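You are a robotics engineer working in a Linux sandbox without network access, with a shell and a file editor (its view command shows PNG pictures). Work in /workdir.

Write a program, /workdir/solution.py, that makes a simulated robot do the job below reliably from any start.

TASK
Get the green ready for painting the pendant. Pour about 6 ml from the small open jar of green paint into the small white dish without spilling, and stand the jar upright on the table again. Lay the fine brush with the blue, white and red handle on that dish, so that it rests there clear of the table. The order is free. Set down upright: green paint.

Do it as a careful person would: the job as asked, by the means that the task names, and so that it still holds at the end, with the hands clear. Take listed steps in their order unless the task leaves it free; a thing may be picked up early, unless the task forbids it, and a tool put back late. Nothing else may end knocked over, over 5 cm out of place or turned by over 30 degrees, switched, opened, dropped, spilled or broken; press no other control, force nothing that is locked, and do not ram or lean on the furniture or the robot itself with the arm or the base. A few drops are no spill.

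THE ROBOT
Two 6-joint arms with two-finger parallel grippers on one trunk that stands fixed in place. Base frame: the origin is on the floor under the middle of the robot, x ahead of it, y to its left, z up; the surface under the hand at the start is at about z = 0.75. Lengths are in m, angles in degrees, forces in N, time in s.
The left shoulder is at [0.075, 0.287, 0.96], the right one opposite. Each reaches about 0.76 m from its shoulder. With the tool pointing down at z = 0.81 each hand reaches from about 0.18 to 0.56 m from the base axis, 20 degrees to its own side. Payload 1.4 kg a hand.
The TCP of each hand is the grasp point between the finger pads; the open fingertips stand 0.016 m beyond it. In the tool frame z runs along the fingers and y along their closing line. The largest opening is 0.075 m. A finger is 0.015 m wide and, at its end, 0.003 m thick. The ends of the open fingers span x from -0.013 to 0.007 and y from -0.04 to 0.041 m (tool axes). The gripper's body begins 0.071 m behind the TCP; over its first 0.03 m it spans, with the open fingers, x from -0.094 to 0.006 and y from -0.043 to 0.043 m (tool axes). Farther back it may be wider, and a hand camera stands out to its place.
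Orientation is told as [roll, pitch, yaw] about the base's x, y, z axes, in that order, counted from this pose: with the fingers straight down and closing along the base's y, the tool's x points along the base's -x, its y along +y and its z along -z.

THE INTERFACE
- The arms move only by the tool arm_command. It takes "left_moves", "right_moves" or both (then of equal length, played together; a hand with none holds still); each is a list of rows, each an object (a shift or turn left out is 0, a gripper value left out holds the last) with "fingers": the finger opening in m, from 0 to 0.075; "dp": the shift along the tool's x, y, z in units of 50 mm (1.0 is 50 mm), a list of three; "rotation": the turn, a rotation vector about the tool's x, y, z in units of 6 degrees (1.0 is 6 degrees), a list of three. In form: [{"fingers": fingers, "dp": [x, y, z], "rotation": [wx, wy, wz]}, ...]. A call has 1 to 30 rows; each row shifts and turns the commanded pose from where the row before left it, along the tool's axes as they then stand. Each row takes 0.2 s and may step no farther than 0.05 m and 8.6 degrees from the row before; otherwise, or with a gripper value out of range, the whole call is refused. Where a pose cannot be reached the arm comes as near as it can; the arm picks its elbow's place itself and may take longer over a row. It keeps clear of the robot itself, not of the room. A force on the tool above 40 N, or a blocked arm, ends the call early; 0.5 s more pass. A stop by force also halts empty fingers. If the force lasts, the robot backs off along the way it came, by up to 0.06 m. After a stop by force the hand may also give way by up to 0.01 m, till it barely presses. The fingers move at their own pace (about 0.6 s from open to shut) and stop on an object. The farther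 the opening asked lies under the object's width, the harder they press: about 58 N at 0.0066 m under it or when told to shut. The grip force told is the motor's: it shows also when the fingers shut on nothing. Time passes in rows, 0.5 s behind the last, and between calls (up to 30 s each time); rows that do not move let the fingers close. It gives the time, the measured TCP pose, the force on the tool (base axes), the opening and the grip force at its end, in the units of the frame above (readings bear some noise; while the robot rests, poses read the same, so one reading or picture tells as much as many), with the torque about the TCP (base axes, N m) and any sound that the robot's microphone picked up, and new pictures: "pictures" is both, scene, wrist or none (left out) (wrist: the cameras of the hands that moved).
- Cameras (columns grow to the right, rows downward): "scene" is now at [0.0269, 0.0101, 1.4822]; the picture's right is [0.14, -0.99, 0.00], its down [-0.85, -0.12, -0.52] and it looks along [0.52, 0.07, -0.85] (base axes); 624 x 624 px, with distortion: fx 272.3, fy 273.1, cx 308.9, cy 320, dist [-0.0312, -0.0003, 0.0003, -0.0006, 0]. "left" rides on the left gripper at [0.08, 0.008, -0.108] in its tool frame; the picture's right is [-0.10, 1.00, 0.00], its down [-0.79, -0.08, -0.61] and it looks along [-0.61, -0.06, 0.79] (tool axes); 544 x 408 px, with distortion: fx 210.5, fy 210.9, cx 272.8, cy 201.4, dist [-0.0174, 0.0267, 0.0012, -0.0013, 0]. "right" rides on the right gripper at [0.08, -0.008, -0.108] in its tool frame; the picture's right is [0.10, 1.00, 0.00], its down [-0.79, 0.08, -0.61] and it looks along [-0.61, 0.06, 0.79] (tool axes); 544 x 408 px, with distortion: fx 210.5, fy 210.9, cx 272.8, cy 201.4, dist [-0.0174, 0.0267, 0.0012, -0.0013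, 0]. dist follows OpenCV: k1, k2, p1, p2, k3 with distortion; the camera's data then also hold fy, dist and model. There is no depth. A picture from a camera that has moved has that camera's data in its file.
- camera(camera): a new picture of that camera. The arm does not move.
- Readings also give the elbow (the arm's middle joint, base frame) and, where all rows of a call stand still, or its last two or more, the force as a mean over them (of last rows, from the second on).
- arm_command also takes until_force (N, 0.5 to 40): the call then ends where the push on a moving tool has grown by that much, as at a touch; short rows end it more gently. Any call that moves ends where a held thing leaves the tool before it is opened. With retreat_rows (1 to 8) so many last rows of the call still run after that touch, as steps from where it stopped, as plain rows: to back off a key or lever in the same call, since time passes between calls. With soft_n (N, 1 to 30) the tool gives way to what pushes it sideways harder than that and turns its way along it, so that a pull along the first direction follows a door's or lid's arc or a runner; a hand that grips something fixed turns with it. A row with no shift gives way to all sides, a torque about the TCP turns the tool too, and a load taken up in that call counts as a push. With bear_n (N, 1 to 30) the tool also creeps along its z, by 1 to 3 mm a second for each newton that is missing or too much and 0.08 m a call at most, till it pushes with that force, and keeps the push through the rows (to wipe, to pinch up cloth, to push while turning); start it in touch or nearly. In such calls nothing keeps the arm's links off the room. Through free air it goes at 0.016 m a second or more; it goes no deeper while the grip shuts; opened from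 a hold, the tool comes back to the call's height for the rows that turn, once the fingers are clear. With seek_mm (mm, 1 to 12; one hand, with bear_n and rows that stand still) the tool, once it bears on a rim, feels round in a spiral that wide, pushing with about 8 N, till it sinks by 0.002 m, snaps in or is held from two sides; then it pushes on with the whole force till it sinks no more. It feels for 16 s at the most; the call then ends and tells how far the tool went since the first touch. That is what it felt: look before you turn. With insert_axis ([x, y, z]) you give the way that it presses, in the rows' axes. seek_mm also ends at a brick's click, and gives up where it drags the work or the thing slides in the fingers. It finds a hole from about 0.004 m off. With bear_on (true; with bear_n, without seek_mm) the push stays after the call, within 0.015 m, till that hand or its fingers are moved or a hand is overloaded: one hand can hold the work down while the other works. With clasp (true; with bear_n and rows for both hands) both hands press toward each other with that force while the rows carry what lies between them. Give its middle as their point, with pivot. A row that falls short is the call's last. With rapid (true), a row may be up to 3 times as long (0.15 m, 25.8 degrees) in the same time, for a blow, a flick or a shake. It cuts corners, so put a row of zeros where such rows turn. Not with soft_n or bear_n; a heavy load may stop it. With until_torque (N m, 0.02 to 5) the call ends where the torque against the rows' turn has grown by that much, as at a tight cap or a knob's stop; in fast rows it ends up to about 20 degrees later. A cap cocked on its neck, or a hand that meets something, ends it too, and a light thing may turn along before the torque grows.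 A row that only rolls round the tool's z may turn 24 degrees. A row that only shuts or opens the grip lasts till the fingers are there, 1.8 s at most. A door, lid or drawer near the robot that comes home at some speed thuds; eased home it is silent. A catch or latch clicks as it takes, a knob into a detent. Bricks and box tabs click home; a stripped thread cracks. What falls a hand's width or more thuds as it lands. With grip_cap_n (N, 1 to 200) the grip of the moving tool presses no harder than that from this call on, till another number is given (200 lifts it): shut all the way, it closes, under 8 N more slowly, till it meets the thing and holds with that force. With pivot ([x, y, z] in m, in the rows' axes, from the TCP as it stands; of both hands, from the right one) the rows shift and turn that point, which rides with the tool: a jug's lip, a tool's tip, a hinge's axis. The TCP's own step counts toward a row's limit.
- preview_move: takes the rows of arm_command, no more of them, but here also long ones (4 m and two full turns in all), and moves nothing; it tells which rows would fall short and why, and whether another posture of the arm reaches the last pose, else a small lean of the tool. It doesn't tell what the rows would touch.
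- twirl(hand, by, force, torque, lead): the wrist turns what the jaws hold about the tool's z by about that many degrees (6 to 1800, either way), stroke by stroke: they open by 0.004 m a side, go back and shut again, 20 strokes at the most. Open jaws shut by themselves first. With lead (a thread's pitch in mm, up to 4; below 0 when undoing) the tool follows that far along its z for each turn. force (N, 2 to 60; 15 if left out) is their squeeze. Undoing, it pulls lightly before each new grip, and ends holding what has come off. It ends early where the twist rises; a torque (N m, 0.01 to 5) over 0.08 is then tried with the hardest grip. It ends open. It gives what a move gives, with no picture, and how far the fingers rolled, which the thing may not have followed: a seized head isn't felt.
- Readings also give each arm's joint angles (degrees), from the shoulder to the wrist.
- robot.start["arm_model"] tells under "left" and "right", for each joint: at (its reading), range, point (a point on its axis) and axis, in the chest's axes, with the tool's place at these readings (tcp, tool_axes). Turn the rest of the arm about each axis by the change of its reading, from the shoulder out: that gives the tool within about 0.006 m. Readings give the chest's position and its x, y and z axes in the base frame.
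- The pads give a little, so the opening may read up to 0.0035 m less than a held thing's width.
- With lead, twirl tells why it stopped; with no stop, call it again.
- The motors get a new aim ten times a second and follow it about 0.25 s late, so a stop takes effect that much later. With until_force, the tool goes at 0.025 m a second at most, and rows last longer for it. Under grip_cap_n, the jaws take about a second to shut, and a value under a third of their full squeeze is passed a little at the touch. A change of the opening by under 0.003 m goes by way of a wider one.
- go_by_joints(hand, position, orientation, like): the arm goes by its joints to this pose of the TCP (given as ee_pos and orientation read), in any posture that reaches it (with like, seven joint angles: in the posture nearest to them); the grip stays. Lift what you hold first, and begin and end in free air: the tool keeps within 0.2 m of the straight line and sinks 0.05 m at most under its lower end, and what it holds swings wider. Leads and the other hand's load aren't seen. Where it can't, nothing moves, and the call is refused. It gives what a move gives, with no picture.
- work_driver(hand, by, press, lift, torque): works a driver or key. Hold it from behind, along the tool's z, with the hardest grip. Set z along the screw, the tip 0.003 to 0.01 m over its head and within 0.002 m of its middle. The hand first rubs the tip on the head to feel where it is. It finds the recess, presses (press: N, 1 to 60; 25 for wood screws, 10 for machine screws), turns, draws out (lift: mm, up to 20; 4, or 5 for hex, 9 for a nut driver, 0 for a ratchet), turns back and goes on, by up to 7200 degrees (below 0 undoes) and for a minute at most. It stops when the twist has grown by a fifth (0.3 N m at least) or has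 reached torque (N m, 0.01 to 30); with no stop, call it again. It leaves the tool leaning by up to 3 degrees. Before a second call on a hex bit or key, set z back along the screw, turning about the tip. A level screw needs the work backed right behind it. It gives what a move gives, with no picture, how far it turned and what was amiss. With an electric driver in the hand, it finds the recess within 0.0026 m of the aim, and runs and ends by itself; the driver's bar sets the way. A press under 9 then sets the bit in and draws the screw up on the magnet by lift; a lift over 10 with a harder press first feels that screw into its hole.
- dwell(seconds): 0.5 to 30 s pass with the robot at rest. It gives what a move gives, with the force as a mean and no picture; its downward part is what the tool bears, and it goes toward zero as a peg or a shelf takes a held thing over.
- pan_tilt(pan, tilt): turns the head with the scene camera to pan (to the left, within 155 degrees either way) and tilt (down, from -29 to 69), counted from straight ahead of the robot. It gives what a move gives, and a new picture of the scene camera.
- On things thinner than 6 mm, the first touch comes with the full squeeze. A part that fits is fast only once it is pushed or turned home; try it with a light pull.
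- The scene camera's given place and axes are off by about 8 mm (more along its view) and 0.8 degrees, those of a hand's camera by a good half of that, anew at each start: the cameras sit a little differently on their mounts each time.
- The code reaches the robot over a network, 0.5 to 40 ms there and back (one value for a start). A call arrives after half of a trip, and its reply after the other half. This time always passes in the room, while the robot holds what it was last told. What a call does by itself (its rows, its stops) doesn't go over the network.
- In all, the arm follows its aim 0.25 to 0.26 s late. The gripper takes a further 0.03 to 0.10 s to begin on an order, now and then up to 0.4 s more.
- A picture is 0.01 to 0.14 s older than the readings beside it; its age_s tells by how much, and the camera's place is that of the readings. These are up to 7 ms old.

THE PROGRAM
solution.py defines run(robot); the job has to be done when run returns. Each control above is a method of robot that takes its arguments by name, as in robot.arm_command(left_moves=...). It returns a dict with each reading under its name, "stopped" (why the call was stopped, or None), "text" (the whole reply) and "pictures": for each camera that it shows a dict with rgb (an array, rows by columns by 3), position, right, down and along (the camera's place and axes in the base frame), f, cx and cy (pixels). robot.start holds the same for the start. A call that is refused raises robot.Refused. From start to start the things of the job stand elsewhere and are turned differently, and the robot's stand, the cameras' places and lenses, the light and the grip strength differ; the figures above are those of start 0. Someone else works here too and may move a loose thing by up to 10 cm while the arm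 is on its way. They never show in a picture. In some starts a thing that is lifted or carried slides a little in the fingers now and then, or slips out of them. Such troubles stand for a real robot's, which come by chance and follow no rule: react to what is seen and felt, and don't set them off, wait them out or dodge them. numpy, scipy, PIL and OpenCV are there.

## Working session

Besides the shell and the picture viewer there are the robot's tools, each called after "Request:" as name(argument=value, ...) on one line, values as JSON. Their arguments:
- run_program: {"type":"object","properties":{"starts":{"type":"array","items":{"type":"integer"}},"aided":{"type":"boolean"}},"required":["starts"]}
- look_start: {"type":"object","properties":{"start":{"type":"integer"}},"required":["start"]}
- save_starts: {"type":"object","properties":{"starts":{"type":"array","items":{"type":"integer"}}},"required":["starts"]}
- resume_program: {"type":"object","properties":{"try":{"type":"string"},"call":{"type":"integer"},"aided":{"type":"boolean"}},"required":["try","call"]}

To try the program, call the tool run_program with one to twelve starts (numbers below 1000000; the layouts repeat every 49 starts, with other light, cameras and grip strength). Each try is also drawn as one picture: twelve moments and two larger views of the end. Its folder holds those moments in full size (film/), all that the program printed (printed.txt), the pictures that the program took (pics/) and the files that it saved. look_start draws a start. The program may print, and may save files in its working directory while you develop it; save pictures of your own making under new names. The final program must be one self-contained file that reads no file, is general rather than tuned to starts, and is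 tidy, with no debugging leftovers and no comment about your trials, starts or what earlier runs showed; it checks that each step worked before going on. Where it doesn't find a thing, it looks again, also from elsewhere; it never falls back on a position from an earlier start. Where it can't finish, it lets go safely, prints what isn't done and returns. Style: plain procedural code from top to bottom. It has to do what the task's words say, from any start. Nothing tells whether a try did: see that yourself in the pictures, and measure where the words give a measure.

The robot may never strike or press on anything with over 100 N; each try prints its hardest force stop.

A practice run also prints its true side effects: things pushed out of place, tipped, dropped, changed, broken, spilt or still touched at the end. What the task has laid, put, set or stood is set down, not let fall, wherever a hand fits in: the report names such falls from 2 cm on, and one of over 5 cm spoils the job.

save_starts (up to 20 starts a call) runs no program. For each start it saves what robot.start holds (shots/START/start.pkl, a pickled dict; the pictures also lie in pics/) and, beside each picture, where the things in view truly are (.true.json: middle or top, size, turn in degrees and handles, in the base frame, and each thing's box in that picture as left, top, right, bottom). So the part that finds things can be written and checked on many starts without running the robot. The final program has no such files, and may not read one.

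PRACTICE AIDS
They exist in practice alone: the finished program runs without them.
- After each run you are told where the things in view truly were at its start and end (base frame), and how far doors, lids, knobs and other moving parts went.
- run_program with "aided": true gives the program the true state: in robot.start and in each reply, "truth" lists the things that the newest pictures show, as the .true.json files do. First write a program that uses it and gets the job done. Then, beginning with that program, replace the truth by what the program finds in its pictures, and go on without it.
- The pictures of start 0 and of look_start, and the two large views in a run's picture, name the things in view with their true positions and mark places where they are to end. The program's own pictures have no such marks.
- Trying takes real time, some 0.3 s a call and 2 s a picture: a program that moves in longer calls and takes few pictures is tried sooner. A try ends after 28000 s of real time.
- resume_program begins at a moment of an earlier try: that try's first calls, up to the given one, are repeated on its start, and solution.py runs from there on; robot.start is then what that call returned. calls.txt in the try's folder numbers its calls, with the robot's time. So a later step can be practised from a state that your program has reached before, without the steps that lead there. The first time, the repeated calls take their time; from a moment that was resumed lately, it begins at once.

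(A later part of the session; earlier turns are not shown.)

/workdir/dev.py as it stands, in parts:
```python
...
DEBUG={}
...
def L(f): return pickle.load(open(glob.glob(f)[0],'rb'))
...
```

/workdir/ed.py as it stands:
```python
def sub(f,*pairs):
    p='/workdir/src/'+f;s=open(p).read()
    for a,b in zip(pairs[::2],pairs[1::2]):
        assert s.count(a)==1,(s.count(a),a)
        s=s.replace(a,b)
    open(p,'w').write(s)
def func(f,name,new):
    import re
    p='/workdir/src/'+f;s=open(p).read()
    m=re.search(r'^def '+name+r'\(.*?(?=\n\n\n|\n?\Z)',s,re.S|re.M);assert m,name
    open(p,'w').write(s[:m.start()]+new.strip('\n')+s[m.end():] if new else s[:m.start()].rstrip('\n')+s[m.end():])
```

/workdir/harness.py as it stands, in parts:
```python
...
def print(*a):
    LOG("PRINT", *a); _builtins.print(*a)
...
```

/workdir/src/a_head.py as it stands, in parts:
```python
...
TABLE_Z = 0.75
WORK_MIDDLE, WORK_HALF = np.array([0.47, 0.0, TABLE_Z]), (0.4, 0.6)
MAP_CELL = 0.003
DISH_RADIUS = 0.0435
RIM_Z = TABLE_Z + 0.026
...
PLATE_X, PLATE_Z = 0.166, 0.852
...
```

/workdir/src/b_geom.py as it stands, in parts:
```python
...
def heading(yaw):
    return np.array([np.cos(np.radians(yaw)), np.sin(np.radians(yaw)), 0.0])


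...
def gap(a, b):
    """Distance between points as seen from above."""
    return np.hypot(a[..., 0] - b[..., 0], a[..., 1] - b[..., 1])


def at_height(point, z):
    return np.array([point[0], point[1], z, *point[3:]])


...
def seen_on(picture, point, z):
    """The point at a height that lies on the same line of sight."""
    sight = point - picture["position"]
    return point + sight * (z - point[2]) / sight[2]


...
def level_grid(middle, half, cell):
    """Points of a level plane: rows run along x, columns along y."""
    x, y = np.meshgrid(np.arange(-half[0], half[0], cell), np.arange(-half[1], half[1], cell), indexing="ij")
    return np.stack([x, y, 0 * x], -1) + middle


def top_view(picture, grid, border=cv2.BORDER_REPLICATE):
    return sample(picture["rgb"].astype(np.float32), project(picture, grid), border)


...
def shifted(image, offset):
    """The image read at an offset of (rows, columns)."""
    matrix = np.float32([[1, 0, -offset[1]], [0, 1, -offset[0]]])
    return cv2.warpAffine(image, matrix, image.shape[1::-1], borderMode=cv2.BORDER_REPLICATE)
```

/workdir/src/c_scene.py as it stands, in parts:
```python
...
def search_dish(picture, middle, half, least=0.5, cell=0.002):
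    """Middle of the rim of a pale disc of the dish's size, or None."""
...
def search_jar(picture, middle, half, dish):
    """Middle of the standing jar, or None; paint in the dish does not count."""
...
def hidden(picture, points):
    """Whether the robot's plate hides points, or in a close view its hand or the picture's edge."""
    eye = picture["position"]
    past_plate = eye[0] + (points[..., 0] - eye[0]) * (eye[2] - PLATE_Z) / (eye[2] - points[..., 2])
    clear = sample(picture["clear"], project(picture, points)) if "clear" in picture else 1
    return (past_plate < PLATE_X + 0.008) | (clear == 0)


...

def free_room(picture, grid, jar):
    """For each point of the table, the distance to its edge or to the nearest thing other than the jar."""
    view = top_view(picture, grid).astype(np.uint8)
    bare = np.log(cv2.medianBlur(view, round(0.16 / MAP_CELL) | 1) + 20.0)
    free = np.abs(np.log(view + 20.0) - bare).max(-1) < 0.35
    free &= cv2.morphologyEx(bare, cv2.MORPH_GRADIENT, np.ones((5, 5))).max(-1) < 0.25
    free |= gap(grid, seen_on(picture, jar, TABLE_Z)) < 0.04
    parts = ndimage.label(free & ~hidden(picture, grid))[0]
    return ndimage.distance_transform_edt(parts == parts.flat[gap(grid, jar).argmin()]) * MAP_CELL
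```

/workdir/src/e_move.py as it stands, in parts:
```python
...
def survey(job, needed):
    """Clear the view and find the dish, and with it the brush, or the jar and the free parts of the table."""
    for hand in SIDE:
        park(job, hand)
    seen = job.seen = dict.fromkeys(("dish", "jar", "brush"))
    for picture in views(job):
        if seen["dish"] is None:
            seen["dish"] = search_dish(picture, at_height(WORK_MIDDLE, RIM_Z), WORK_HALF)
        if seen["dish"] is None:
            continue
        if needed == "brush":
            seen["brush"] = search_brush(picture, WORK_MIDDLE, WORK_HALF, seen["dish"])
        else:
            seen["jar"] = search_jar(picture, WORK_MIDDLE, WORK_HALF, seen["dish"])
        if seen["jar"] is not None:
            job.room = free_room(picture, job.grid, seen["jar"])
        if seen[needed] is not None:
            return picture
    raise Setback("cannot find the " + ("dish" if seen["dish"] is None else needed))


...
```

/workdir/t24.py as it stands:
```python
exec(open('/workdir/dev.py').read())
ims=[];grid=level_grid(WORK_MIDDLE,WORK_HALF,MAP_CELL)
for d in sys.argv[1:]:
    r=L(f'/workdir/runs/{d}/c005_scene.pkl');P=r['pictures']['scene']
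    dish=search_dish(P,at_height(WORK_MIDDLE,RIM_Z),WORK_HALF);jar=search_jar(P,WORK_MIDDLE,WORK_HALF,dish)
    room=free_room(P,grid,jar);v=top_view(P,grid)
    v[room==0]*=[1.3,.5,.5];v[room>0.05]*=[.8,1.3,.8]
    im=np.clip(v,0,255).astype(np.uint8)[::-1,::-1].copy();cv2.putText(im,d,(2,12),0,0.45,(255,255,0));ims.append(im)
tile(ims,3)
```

View /workdir/pics/m2.png

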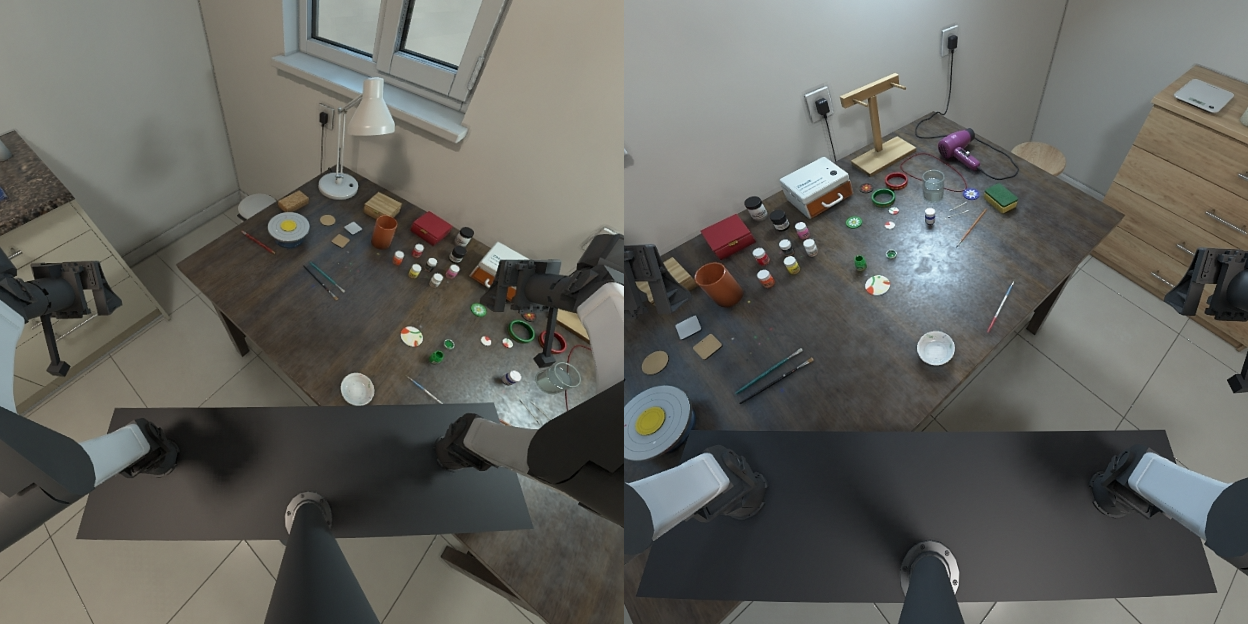

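View /workdir/pics/m.png

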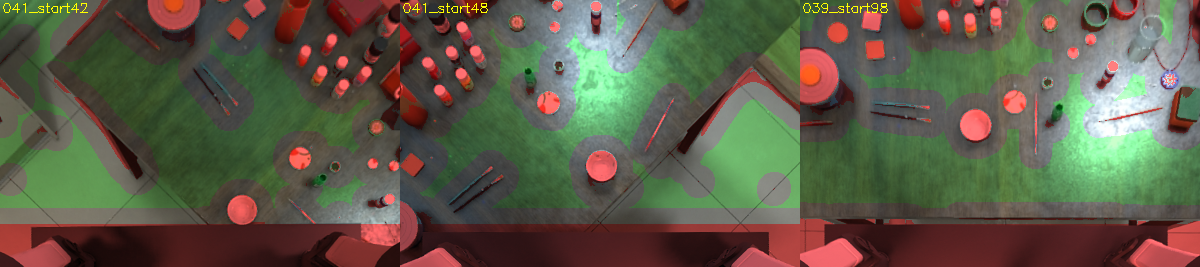

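Request:
save_starts(starts=[39,40,41,42,43,44,45,46,47,48])

```text
shots/39: start.pkl, pics/000_scene.true.json, pics/000_right.true.json, pics/000_left.true.json
shots/40: start.pkl, pics/000_scene.true.json, pics/000_right.true.json, pics/000_left.true.json
shots/41: start.pkl, pics/000_scene.true.json, pics/000_right.true.json, pics/000_left.true.json
shots/42: start.pkl, pics/000_scene.true.json, pics/000_right.true.json, pics/000_left.true.json
shots/43: start.pkl, pics/000_scene.true.json, pics/000_right.true.json, pics/000_left.true.json
shots/44: start.pkl, pics/000_scene.true.json, pics/000_right.true.json, pics/000_left.true.json
shots/45: start.pkl, pics/000_scene.true.json, pics/000_right.true.json, pics/000_left.true.json
shots/46: start.pkl, pics/000_scene.true.json, pics/000_right.true.json, pics/000_left.true.json
shots/47: start.pkl, pics/000_scene.true.json, pics/000_right.true.json, pics/000_left.true.json
shots/48: start.pkl, pics/000_scene.true.json, pics/000_right.true.json, pics/000_left.true.json
```

```bash
cd /workdir && ls shots/0 shots/0/pics; python - <<'E'
import json
t=json.load(open('/workdir/shots/0/pics/000_scene.true.json'))
t=t if isinstance(t,list) else t.get('things',t)
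for x in t: print(x['name'],x.get('centre'),x.get('yaw'),x.get('size'))
E
cat t4.py; cat t18.py
```

```text
shots/0:
pics
start.pkl

shots/0/pics:
000_left.json
000_left.png
000_left.true.json
000_right.json
000_right.png
000_right.true.json
000_scene.json
000_scene.png
000_scene.true.json
green paint jar [0.511, -0.175, 0.768] 130.0 [0.031, 0.031, 0.037]
mixing dish [0.468, 0.062, 0.763] -158.0 [0.088, 0.086, 0.026]
work table None -90.0 [1.44, 0.59]
fine paint brush [0.482, -0.114, 0.753] 180.0 [0.19, 0.005, 0.005]
wooden liner brush [0.515, -0.395, 0.753] 103.0 [0.2, 0.006, 0.006]
sponge [0.53, -0.55, 0.766] None None
cotton bud [0.585, -0.41, 0.752] 70.0 [0.074, 0.005, 0.005]
flat paint brush [0.505, 0.285, 0.754] -98.0 [0.18, 0.009, 0.007]
cotton bud [0.608, -0.435, 0.752] 81.0 [0.074, 0.005, 0.005]
half-painted pendant [0.55, -0.052, 0.751] -90.0 [0.066, 0.066, 0.003]
necklace [0.622, -0.512, 0.752] -90.0 [0.054, 0.059, 0.005]
resin brush [0.538, 0.285, 0.753] -94.0 [0.17, 0.008, 0.007]
blue paint jar lid [0.625, -0.325, 0.785] -80.0 [0.03, 0.03, 0.01]
import json,pickle,sys,time,glob
DEBUG={}
exec(''.join(open(f'src/{n}.py').read() for n in ['a_head','b_geom','c_scene']))
np.set_printoptions(precision=0,suppress=True)
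M=np.array([0.47,0,0])
for s in sorted(int(p.split('/')[1]) for p in glob.glob('shots/*')):
    d=pickle.load(open(f'shots/{s}/start.pkl','rb'));P=d['pictures']['scene']
    T={t['name']:t for t in json.load(open(f'shots/{s}/pics/000_scene.true.json'))['things']}
    t0=time.process_time()
    search_dish(P,M,0.4,0.5);search_jar(P,M,0.4,0.5);search_brush(P,M,0.4,0.5)
    sc,g=DEBUG['dish'];D=np.array(T['mixing dish']['centre']);near=np.linalg.norm(g[...,:2]-D[:2],axis=-1)<0.035
    J=T['green paint jar']['centre'];B=T['fine paint brush']
    jt=max([a for a,p in DEBUG['jar'] if gap(p,J)<0.035]+[-1]);jf=max([a for a,p in DEBUG['jar'] if gap(p,J)>=0.035]+[-1])
    b=DEBUG['brush'];e=b[1]-B['centre']
    print(s,'dish %.2f %.2f'%(sc[near].max(),sc[~near].max()),'jar %.2f %.2f'%(jt,jf),'brush %.2f'%b[0],'%d %d %d'%(e@heading(B['yaw'])*1000,e@heading(B['yaw']+90)*1000,wrap(b[2]-B['yaw'])),''.join('v' if 'box' in T[n] else '-' for n in ['mixing dish','green paint jar','fine paint brush']))
print(time.process_time()-t0)
exec(open('/workdir/dev.py').read())
from multiprocessing import Pool
cv2.setNumThreads(1)
def items():
  for d in sorted(glob.glob('runs/'+sys.argv[1])):
    n=None;sh={};last=None;T={}
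    for l in open(d+'/log.txt'):
        m=re.match(r'camera (\w+) \[(.*?)\]',l)
        if m: sh[m[1]]=np.array(m[2].split(),float)
        m=re.match(r'\s+#(\d+) (picture|t=\S+ [lr]P)',l)
        if m:
            n=int(m[1]);r=L(f'{d}/c{n:03d}_*')
            for t in r['truth'] or []:T[t['name']]=t
        m=re.match(r'search_brush (\S+) \[(.*)\] (\S+)',l)
        if m and 'fine paint brush' in T:
            c=list(r['pictures'])[0];P=dict(r['pictures'][c])
            key=(c,tuple(np.round(P['position'],2)),tuple(np.round(T['fine paint brush']['centre'],2)))
            if last is None:last=set()
            if key in last: continue
            last.add(key)
            if c!='scene':
                o=r[c+'_orientation'];pose=np.array([*r[c+'_ee_pos'],o[2],-o[1],o[0]])
                P['position']=P['position']+rpose(r,c)[1]@sh[c]
                if pose[2]<0.95:P['clear']=clear_of_hand(P,pose,r[c+'_width'])
            yield f'{d[5:8]}_{d[14:]}#{n}{c[0]}',P,dict(T['fine paint brush']),np.array(T['mixing dish']['centre'])+[0,0,0.013]
def one(a):
    name,P,b,dish=a;c=np.array(b['centre']);res=[0,0,None]
    def f(score,yaw,size,cell,middle):
        o=(seen_on(P,c,0.75)-middle)/cell;col=o@heading(yaw)+size/2;row=o@heading(yaw+90)+size/2
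        m=np.zeros(score.shape,np.uint8)
        if abs(wrap(2*(yaw-b['yaw'])))<30: cv2.circle(m,(int(col),int(row)),int(0.05/cell),1,-1)
        res[0]=max(res[0],(score*m).max());s=score*(1-m)
        if s.max()>res[1]:
            rr,cc=np.unravel_index(s.argmax(),s.shape);res[1]=s.max();res[2]=(middle+((cc-size/2)*heading(yaw)+(rr-size/2)*heading(yaw+90))*cell,yaw)
    DEBUG['f']=f
    search_brush(P,WORK_MIDDLE,WORK_HALF,dish)
    return name,res,c
if __name__=='__main__':
    I=list(items());print(len(I))
    R=Pool(2).map(one,I);pickle.dump((I,R),open('/tmp/br.pkl','wb'))
    for kind in 'sh':
      for on in (0,1):
        S=[x for x in R if (x[0][-1]=='s')==(kind=='s') and (x[2][2]>0.76)==on]
        print(kind,'on dish' if on else 'table',len(S));print(' low true:',*['%s %.2f'%(x[0],x[1][0]) for x in sorted(S,key=lambda x:x[1][0])[:12]])
        print(' high false:',*['%s %.3f(%.2f,%.2f)'%(x[0],x[1][1],*x[1][2][0][:2]) for x in sorted(S,key=lambda x:-x[1][1])[:8]])
        print(' close:',*['%s %.2f/%.2f(%.2f,%.2f)'%(x[0],x[1][0],x[1][1],*x[1][2][0][:2]) for x in S if x[1][1]>max(0.07,0.6*x[1][0])])
```

```bash
cd /workdir && cat > t25.py <<'E'
exec(open('/workdir/dev.py').read())
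for s in range(49):
    T={t['name']:t for t in json.load(open(f'shots/{s}/pics/000_scene.true.json'))['things']}
    t=T['work table']
    if s==0: print(t)
    c=np.array(t.get('top') or t.get('centre'));inw=heading(t['yaw']+90);al=heading(t['yaw'])
    o=[]
    for n in ['green paint jar','mixing dish','fine paint brush']:
        p=np.array(T[n]['centre']);o.append('%s(%.2f,%+.2f) e%.2f a%+.2f'%(n[0],p[0],p[1],(p-c)@inw+0.295,(p-c)@al))
    print(s,t['yaw'],*o)
E
python t25.py
```

```text
{'name': 'work table', 'top': [0.765, -0.05, 0.75], 'size': [1.44, 0.59], 'yaw': -90.0}
0 -90.0 g(0.51,-0.17) e0.04 a+0.12 m(0.47,+0.06) e-0.00 a-0.11 f(0.48,-0.11) e0.01 a+0.06
1 -90.0 g(0.68,-0.08) e0.21 a+0.08 m(0.49,+0.17) e0.02 a-0.17 f(0.34,-0.07) e-0.13 a+0.07
2 -90.0 g(0.43,-0.13) e0.01 a+0.13 m(0.41,+0.09) e-0.01 a-0.09 f(0.26,-0.18) e-0.16 a+0.18
3 -90.0 g(0.66,-0.03) e0.24 a+0.03 m(0.52,+0.12) e0.10 a-0.12 f(0.44,-0.14) e0.02 a+0.14
4 -90.0 g(0.58,-0.01) e0.16 a+0.01 m(0.50,+0.12) e0.08 a-0.12 f(0.44,-0.17) e0.02 a+0.17
5 -90.0 g(0.62,+0.02) e0.20 a-0.02 m(0.34,-0.05) e-0.08 a+0.05 f(0.47,-0.14) e0.05 a+0.14
6 -90.0 g(0.59,+0.02) e0.22 a-0.02 m(0.36,+0.19) e-0.01 a-0.19 f(0.30,-0.12) e-0.07 a+0.12
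7 -90.0 g(0.52,-0.20) e0.05 a+0.15 m(0.54,+0.06) e0.07 a-0.11 f(0.34,-0.15) e-0.13 a+0.10
8 -90.0 g(0.71,+0.00) e0.24 a+0.05 m(0.29,+0.13) e-0.18 a-0.08 f(0.27,-0.08) e-0.20 a+0.13
9 -90.0 g(0.68,-0.05) e0.26 a+0.10 m(0.38,+0.14) e-0.04 a-0.09 f(0.28,-0.19) e-0.14 a+0.24
10 -90.0 g(0.60,+0.02) e0.13 a-0.07 m(0.44,+0.09) e-0.03 a-0.14 f(0.45,-0.16) e-0.02 a+0.11
11 -90.0 g(0.44,-0.08) e0.02 a+0.08 m(0.38,+0.07) e-0.04 a-0.07 f(0.35,-0.17) e-0.07 a+0.17
12 -90.0 g(0.52,+0.02) e0.15 a-0.02 m(0.32,+0.11) e-0.05 a-0.11 f(0.21,-0.20) e-0.16 a+0.20
13 -90.0 g(0.44,-0.04) e0.02 a+0.04 m(0.41,+0.16) e-0.01 a-0.16 f(0.25,-0.05) e-0.17 a+0.05
14 -90.0 g(0.42,-0.07) e-0.00 a+0.07 m(0.36,+0.17) e-0.06 a-0.17 f(0.21,-0.14) e-0.21 a+0.14
15 -90.0 g(0.60,+0.11) e0.18 a-0.06 m(0.42,+0.12) e-0.00 a-0.07 f(0.40,-0.10) e-0.02 a+0.15
16 -90.0 g(0.68,+0.03) e0.21 a+0.02 m(0.30,+0.08) e-0.17 a-0.03 f(0.37,-0.08) e-0.10 a+0.13
17 -90.0 g(0.63,+0.04) e0.21 a+0.06 m(0.26,+0.10) e-0.16 a-0.00 f(0.28,-0.09) e-0.14 a+0.19
18 -90.0 g(0.46,-0.13) e0.04 a+0.13 m(0.47,+0.13) e0.05 a-0.13 f(0.37,+0.04) e-0.05 a-0.04
19 -90.0 g(0.65,+0.07) e0.23 a-0.02 m(0.31,+0.10) e-0.11 a-0.05 f(0.20,-0.11) e-0.22 a+0.16
20 -90.0 g(0.64,+0.01) e0.22 a+0.04 m(0.34,+0.14) e-0.08 a-0.09 f(0.28,-0.09) e-0.14 a+0.14
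21 -90.0 g(0.65,-0.09) e0.18 a+0.14 m(0.39,+0.25) e-0.08 a-0.20 f(0.31,-0.14) e-0.16 a+0.19
22 -90.0 g(0.42,-0.20) e0.05 a+0.15 m(0.32,+0.03) e-0.06 a-0.08 f(0.29,-0.17) e-0.08 a+0.12
23 -90.0 g(0.44,-0.14) e0.02 a+0.14 m(0.35,+0.08) e-0.07 a-0.08 f(0.22,-0.10) e-0.20 a+0.10
24 -90.0 g(0.42,-0.12) e0.05 a+0.12 m(0.25,+0.12) e-0.12 a-0.12 f(0.22,-0.10) e-0.15 a+0.10
25 -90.0 g(0.57,-0.05) e0.20 a+0.00 m(0.30,+0.08) e-0.07 a-0.13 f(0.25,-0.22) e-0.12 a+0.17
26 -90.0 g(0.67,+0.01) e0.20 a-0.01 m(0.33,+0.05) e-0.15 a-0.05 f(0.38,-0.17) e-0.10 a+0.16
27 -90.0 g(0.64,-0.04) e0.22 a+0.09 m(0.25,+0.12) e-0.17 a-0.07 f(0.25,-0.12) e-0.17 a+0.17
28 -90.0 g(0.63,-0.05) e0.21 a+0.05 m(0.25,+0.09) e-0.17 a-0.09 f(0.29,-0.16) e-0.12 a+0.16
29 -90.0 g(0.56,-0.24) e0.09 a+0.19 m(0.48,+0.07) e0.01 a-0.12 f(0.32,-0.15) e-0.15 a+0.10
30 -90.0 g(0.67,-0.11) e0.20 a+0.11 m(0.46,-0.02) e-0.01 a+0.02 f(0.29,-0.09) e-0.18 a+0.09
31 -90.0 g(0.57,-0.19) e0.15 a+0.19 m(0.35,+0.18) e-0.07 a-0.18 f(0.24,-0.15) e-0.18 a+0.15
32 -90.0 g(0.57,+0.02) e0.15 a-0.07 m(0.41,-0.03) e-0.01 a-0.02 f(0.24,-0.04) e-0.18 a-0.01
33 -90.0 g(0.58,+0.02) e0.11 a-0.07 m(0.34,+0.09) e-0.13 a-0.14 f(0.47,-0.08) e0.00 a+0.03
34 -90.0 g(0.57,-0.04) e0.15 a+0.03 m(0.36,+0.12) e-0.06 a-0.12 f(0.32,-0.22) e-0.10 a+0.22
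35 -90.0 g(0.55,-0.08) e0.03 a+0.08 m(0.41,+0.11) e-0.11 a-0.11 f(0.31,-0.08) e-0.21 a+0.08
36 -90.0 g(0.67,+0.02) e0.25 a-0.02 m(0.40,+0.08) e-0.02 a-0.08 f(0.27,-0.07) e-0.15 a+0.07
37 -90.0 g(0.55,+0.03) e0.13 a-0.03 m(0.26,+0.12) e-0.16 a-0.12 f(0.24,-0.19) e-0.18 a+0.19
38 -90.0 g(0.59,-0.17) e0.22 a+0.12 m(0.33,+0.07) e-0.04 a-0.12 f(0.22,-0.12) e-0.15 a+0.07
39 -90.0 g(0.66,-0.12) e0.19 a+0.12 m(0.58,+0.10) e0.11 a-0.10 f(0.44,-0.04) e-0.03 a+0.04
40 -90.0 g(0.59,-0.04) e0.22 a+0.04 m(0.34,+0.16) e-0.03 a-0.16 f(0.42,-0.14) e0.05 a+0.14
41 -90.0 g(0.59,-0.24) e0.12 a+0.19 m(0.42,+0.09) e-0.05 a-0.14 f(0.44,-0.09) e-0.03 a+0.04Traceback (most recent call last):
  File "/workdir/t25.py", line 4, in <module>
    t=T['work table']
      ~^^^^^^^^^^^^^^
KeyError: 'work table'
```

```bash
cd /workdir && cat > e1.py <<'E'
from ed import *
func('c_scene.py','free_room','''
def behind_edge(picture, grid, things):
    """How far points lie behind the table's front edge, a long straight step in colour before the things."""
    view = np.log(cv2.GaussianBlur(top_view(picture, grid), (0, 0), 1) + 20)
    seen = ~hidden(picture, grid - 0.03 * heading(0))
    longest, depth = 0.3, grid[..., 0] - PLATE_X
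    for yaw in range(-60, 61):
        way = heading(yaw)
        steps = grid[seen & (np.abs(shifted(view, 2 * way) - shifted(view, -2 * way)).max(-1) > 0.2)]
        counts, places = np.histogram(steps @ way, np.arange(-0.3, np.min(things @ way) - DISH_RADIUS, MAP_CELL))
        if counts.max() * MAP_CELL > longest:
            longest, depth = counts.max() * MAP_CELL, grid @ way - places[counts.argmax()]
            DEBUG["edge"] = longest, yaw, places[counts.argmax()]
    return depth


def free_room(picture, grid, jar, dish):
    """For each point of the table, the distance to its edge or to the nearest thing other than the jar."""
    view = top_view(picture, grid).astype(np.uint8)
    bare = cv2.medianBlur(view, round(0.16 / MAP_CELL) | 1)
    free = np.abs(np.log((view + 20.0) / (bare + 20.0))).max(-1) < 0.35
    free |= gap(grid, seen_on(picture, jar, TABLE_Z)) < 0.04
    free &= ~hidden(picture, grid) & (behind_edge(picture, grid, np.array([jar, dish])) > 0)
    return ndimage.distance_transform_edt(free) * MAP_CELL
''')
sub('e_move.py','free_room(picture, job.grid, seen["jar"])','free_room(picture, job.grid, seen["jar"], seen["dish"])')
E
python e1.py; sed -i 's/free_room(P,grid,jar)/free_room(P,grid,jar,dish)/' t24.py
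cat > t26.py <<'E'
exec(open('/workdir/dev.py').read())
grid=level_grid(WORK_MIDDLE,WORK_HALF,MAP_CELL)
def pics():
    for s in range(39,49): yield 's%d'%s,pickle.load(open(f'shots/{s}/start.pkl','rb'))['pictures']['scene']
    for f in sorted(glob.glob('runs/03[6-9]*/c005_scene.pkl')+glob.glob('runs/04*/c005_scene.pkl')): yield f[5:-15],L(f)['pictures']['scene']
for n,P in pics():
    dish=search_dish(P,at_height(WORK_MIDDLE,RIM_Z),WORK_HALF)
    jar=None if dish is None else search_jar(P,WORK_MIDDLE,WORK_HALF,dish)
    if jar is None: print(n,'hidden',dish);continue
    DEBUG.pop('edge',0);t=time.process_time();behind_edge(P,grid,np.array([jar,dish]))
    print(n,np.round(DEBUG.get('edge',()),2).tolist(),'dish',np.round(dish[:2],2).tolist(),'jar',np.round(jar[:2],2).tolist(),'%.2fs'%(time.process_time()-t))
E
python t26.py; python t24.py 041_start42 041_start48 039_start98 039_start104 039_start127 036_start76
```

```text
s39 [0.32, 16.0, 0.4] dish [0.57, 0.1] jar [0.66, -0.12] 0.80s
s40 [0.34, -54.0, 0.01] dish [0.33, 0.18] jar [0.6, -0.03] 0.79s
s41 [] dish [0.43, 0.09] jar [0.6, -0.24] 0.75s
s42 [0.93, -45.0, 0.15] dish [0.23, -0.13] jar [0.32, -0.36] 0.76s
s43 [0.33, -45.0, 0.12] dish [0.46, 0.18] jar [0.63, -0.06] 0.77s
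s44 [] dish [0.34, 0.12] jar [0.48, -0.06] 0.76s
s45 [] dish [0.4, 0.16] jar [0.43, -0.09] 0.78s
s46 [1.03, 0.0, 0.3] dish [0.45, 0.12] jar [0.6, -0.12] 0.80s
s47 [] dish [0.35, 0.1] jar [0.67, -0.04] 0.77s
s48 [0.62, 45.0, 0.14] dish [0.36, -0.02] jar [0.62, 0.2] 0.79s
036_start50 [] dish [0.51, 0.18] jar [0.71, -0.07] 0.79s
036_start52 [0.39, -1.0, 0.48] dish [0.53, 0.12] jar [0.67, -0.03] 0.79s
036_start53 [0.33, 45.0, 0.36] dish [0.52, 0.12] jar [0.6, -0.01] 0.78s
036_start56 [] dish [0.55, 0.06] jar [0.52, -0.2] 0.78s
036_start57 [0.33, 45.0, 0.15] dish [0.28, 0.12] jar [0.7, -0.01] 0.77s
036_start66 [0.53, 45.0, 0.14] dish [0.26, 0.11] jar [0.65, 0.04] 0.77s
036_start70 [0.34, 45.0, 0.12] dish [0.38, 0.25] jar [0.64, -0.09] 0.79s
036_start76 [] dish [0.26, 0.12] jar [0.67, -0.04] 0.78s
036_start77 [] dish [0.25, 0.08] jar [0.63, -0.07] 0.77s
036_start86 [] dish [0.25, 0.12] jar [0.55, 0.04] 0.80s
037_start52 [0.39, -2.0, 0.47] dish [0.53, 0.12] jar [0.67, -0.03] 0.80s
037_start70 [0.35, 45.0, 0.12] dish [0.38, 0.25] jar [0.65, -0.09] 0.79s
037_start76 [] dish [0.26, 0.12] jar [0.67, -0.04] 0.81s
038_start101 [0.35, -2.0, 0.46] dish [0.51, 0.13] jar [0.66, -0.01] 0.80s
038_start76 [] dish [0.26, 0.12] jar [0.67, -0.04] 0.85s
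039_start100 [] dish [0.41, 0.09] jar [0.43, -0.13] 0.86s
039_start103 [] dish [0.34, -0.06] jar [0.62, 0.02] 0.82s
039_start104 [0.35, 45.0, 0.31] dish [0.36, 0.2] jar [0.59, 0.03] 0.79s
039_start106 [0.32, 45.0, 0.17] dish [0.28, 0.14] jar [0.71, 0.02] 0.79s
039_start107 [0.3, 45.0, 0.13] dish [0.39, 0.13] jar [0.69, -0.06] 0.78s
039_start114 [] dish [0.29, 0.07] jar [0.67, 0.03] 0.78s
039_start119 [0.37, 45.0, 0.12] dish [0.38, 0.24] jar [0.64, -0.09] 0.76s
039_start127 [0.33, -25.0, 0.35] dish [0.48, 0.08] jar [0.57, -0.22] 0.78s
039_start128 [] dish [0.47, -0.03] jar [0.68, -0.12] 0.81s
039_start129 [] dish [0.35, 0.18] jar [0.58, -0.18] 0.81s
039_start150 [0.35, -2.0, 0.46] dish [0.51, 0.12] jar [0.66, -0.02] 0.81s
039_start98 [] dish [0.48, 0.07] jar [0.52, -0.17] 0.78s
041_start42 [0.52, -45.0, 0.15] dish [0.23, -0.12] jar [0.32, -0.35] 0.77s
041_start48 [0.61, 45.0, 0.15] dish [0.36, -0.01] jar [0.63, 0.2] 0.76s
```

View /workdir/pics/m.png

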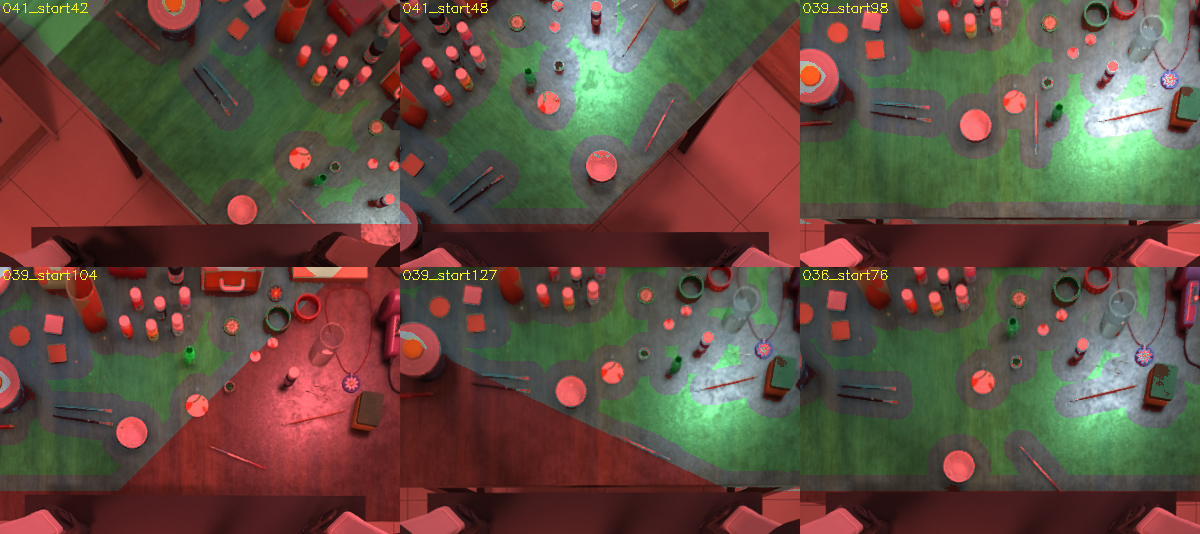

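```bash
cd /workdir && cat > e1.py <<'E'
from ed import *
func('c_scene.py','behind_edge','''
def behind_edge(picture, grid, things):
    """How far points lie behind the table's front edge, a long straight step in brightness before the things."""
    light = np.log(cv2.GaussianBlur(top_view(picture, grid).mean(-1), (0, 0), 1) + 20)
    seen = ~hidden(picture, grid - 0.03 * heading(0))
    best, depth = 0.5, grid[..., 0] - PLATE_X
    for yaw in range(-60, 61):
        way = heading(yaw)
        steps = np.clip((shifted(light, 3 * way) - shifted(light, -3 * way)) / 0.2, -1, 1)[seen]
        lines, depths = np.arange(-0.3, np.min(things @ way) - DISH_RADIUS, MAP_CELL), grid @ way
        counts = np.maximum(np.histogram(depths[seen], lines)[0], 0.5 / MAP_CELL)
        scores = np.abs(np.histogram(depths[seen], lines, weights=steps)[0]) / counts
        DEBUG["edge"] = max(DEBUG.get("edge", ()), (scores.max(), yaw, lines[scores.argmax()]))
        if scores.max() > best:
            best, depth = scores.max(), depths - lines[scores.argmax()]
    return depth
''')
E
python e1.py; python t26.py | cut -d' ' -f1-4,11 | paste - - -; python t24.py 041_start42 041_start48 039_start98 039_start104 039_start127 036_start76
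```

```text
s39 [0.48, 56.0, -0.08] 0.51s	s40 [0.42, 57.0, -0.13] 0.49s	s41 [0.49, 0.0, 0.23] 0.50s
s42 [0.53, -42.0, 0.18] 0.48s	s43 [0.72, 45.0, -0.11] 0.48s	s44 [0.49, 56.0, -0.08] 0.52s
s45 [0.49, 56.0, -0.12] 0.51s	s46 [0.62, 0.0, 0.3] 0.52s	s47 [0.45, 57.0, 0.09] 0.52s
s48 [0.59, 57.0, 0.07] 0.52s	036_start50 [0.6, 1.0, 0.23] 0.50s	036_start52 [0.45, 55.0, -0.1] 0.47s
036_start53 [0.45, 56.0, -0.1] 0.49s	036_start56 [0.51, 59.0, -0.16] 0.49s	036_start57 [0.47, 57.0, -0.07] 0.50s
036_start66 [0.46, 58.0, -0.05] 0.52s	036_start70 [0.47, 57.0, -0.05] 0.52s	036_start76 [0.49, 55.0, -0.06] 0.55s
036_start77 [0.52, 57.0, -0.14] 0.56s	036_start86 [0.51, 57.0, -0.11] 0.56s	037_start52 [0.46, 55.0, -0.1] 0.54s
037_start70 [0.47, 57.0, -0.05] 0.53s	037_start76 [0.49, 55.0, -0.06] 0.55s	038_start101 [0.47, 56.0, -0.1] 0.55s
038_start76 [0.49, 55.0, -0.06] 0.54s	039_start100 [0.47, 55.0, -0.1] 0.53s	039_start103 [0.46, 56.0, -0.11] 0.55s
039_start104 [0.54, 55.0, -0.12] 0.53s	039_start106 [0.46, 59.0, -0.07] 0.52s	039_start107 [0.46, 58.0, -0.1] 0.50s
039_start114 [0.46, 59.0, -0.08] 0.51s	039_start119 [0.47, 57.0, -0.05] 0.51s	039_start127 [0.51, 56.0, -0.11] 0.52s
039_start128 [0.58, 1.0, 0.23] 0.51s	039_start129 [0.52, 56.0, -0.1] 0.53s	039_start150 [0.49, 57.0, -0.12] 0.55s
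039_start98 [0.5, 59.0, -0.16] 0.56s	041_start42 [0.45, -58.0, 0.0] 0.50s	041_start48 [0.62, 50.0, 0.08] 0.51s
```

View /workdir/pics/m.png

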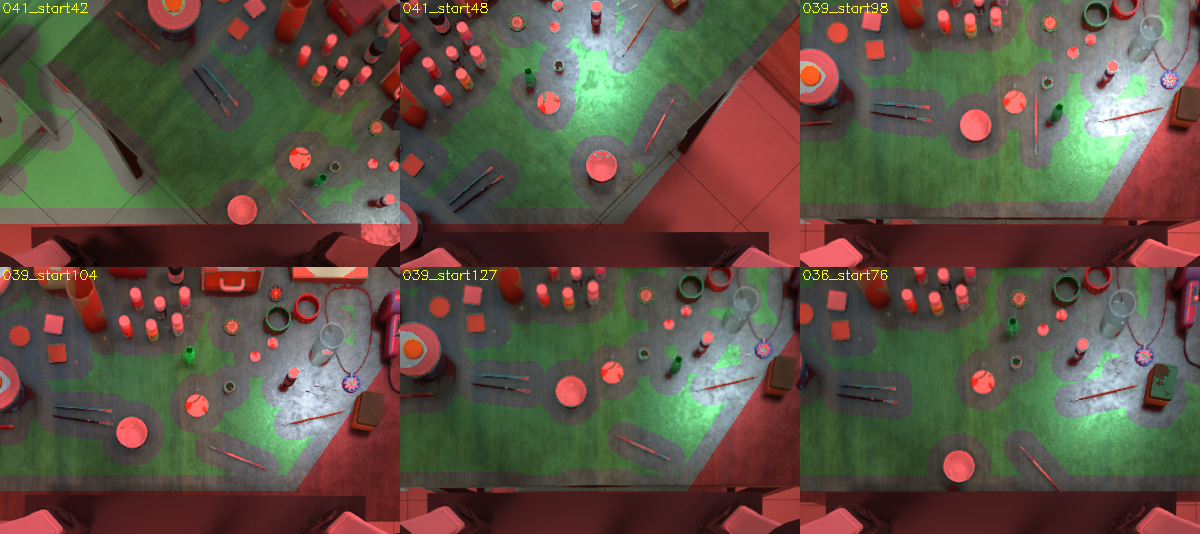

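```bash
cd /workdir && cat > e1.py <<'E'
from ed import *
func('c_scene.py','behind_edge','''
def behind_edge(picture, grid, things):
    """How far points lie behind the table's front edge, a long straight step in colour before the things."""
    view = np.log(cv2.GaussianBlur(top_view(picture, grid), (0, 0), 0.7) + 20)
    seen = ~hidden(picture, grid - 0.03 * heading(0))
    steps = cv2.morphologyEx(view, cv2.MORPH_GRADIENT, np.ones((3, 3))).max(-1) > 0.17
    best, depth = 0.55, grid[..., 0] - PLATE_X
    for yaw in range(-60, 61):
        depths = grid @ heading(yaw)
        lines = np.arange(0, np.min(things @ heading(yaw)) - DISH_RADIUS, MAP_CELL)
        if len(lines) < 2: continue
        lengths = np.maximum(np.histogram(depths[seen], lines)[0], 0.5 / MAP_CELL)
        shares = np.histogram(depths[seen & steps], lines)[0] / lengths
        DEBUG["edge"] = max(DEBUG.get("edge", ()), (shares.max(), yaw, lines[shares.argmax()]))
        if shares.max() > best:
            best, depth = shares.max(), depths - lines[shares.argmax()]
    return depth
''')
E
python e1.py; python t26.py | cut -d' ' -f1-4,11 | paste - - -
```

```text
s39 [0.4, -59.0, 0.0] 0.12s	s40 [0.46, -54.0, 0.01] 0.11s	s41 [0.29, -55.0, 0.12] 0.11s
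s42 [0.89, -44.0, 0.16] 0.09s	s43 [0.46, -52.0, 0.02] 0.12s	s44 [0.39, -57.0, 0.0] 0.11s
s45 [0.42, -57.0, 0.01] 0.12s	s46 [0.9, 0.0, 0.3] 0.11s	s47 [0.4, 60.0, 0.05] 0.12s
s48 [0.73, 44.0, 0.15] 0.12s	036_start50 [0.38, 54.0, 0.01] 0.11s	036_start52 [0.41, -2.0, 0.47] 0.11s
036_start53 [0.42, 48.0, 0.32] 0.11s	036_start56 [0.28, 45.0, 0.1] 0.11s	036_start57 [0.38, 49.0, 0.09] 0.11s
036_start66 [0.58, 46.0, 0.14] 0.11s	036_start70 [0.52, 50.0, 0.09] 0.10s	036_start76 [0.43, 53.0, 0.02] 0.11s
036_start77 [0.38, 44.0, 0.09] 0.11s	036_start86 [0.44, 50.0, 0.04] 0.11s	037_start52 [0.4, -2.0, 0.47] 0.11s
037_start70 [0.52, 46.0, 0.11] 0.10s	037_start76 [0.43, 53.0, 0.02] 0.10s	038_start101 [0.41, 50.0, 0.04] 0.11s
038_start76 [0.43, 53.0, 0.02] 0.11s	039_start100 [0.51, 50.0, 0.02] 0.11s	039_start103 [0.39, 49.0, 0.04] 0.11s
039_start104 [0.45, 44.0, 0.08] 0.11s	039_start106 [0.36, 54.0, 0.04] 0.10s	039_start107 [0.58, 50.0, 0.04] 0.11s
039_start114 [0.39, 56.0, 0.0] 0.11s	039_start119 [0.55, 50.0, 0.09] 0.10s	039_start127 [0.35, -25.0, 0.35] 0.11s
039_start128 [0.43, 60.0, 0.07] 0.11s	039_start129 [0.4, 51.0, 0.02] 0.11s	039_start150 [0.42, 48.0, 0.31] 0.11s
039_start98 [0.28, 51.0, 0.01] 0.11s	041_start42 [0.56, -44.0, 0.16] 0.10s	041_start48 [0.75, 45.0, 0.15] 0.11s
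```

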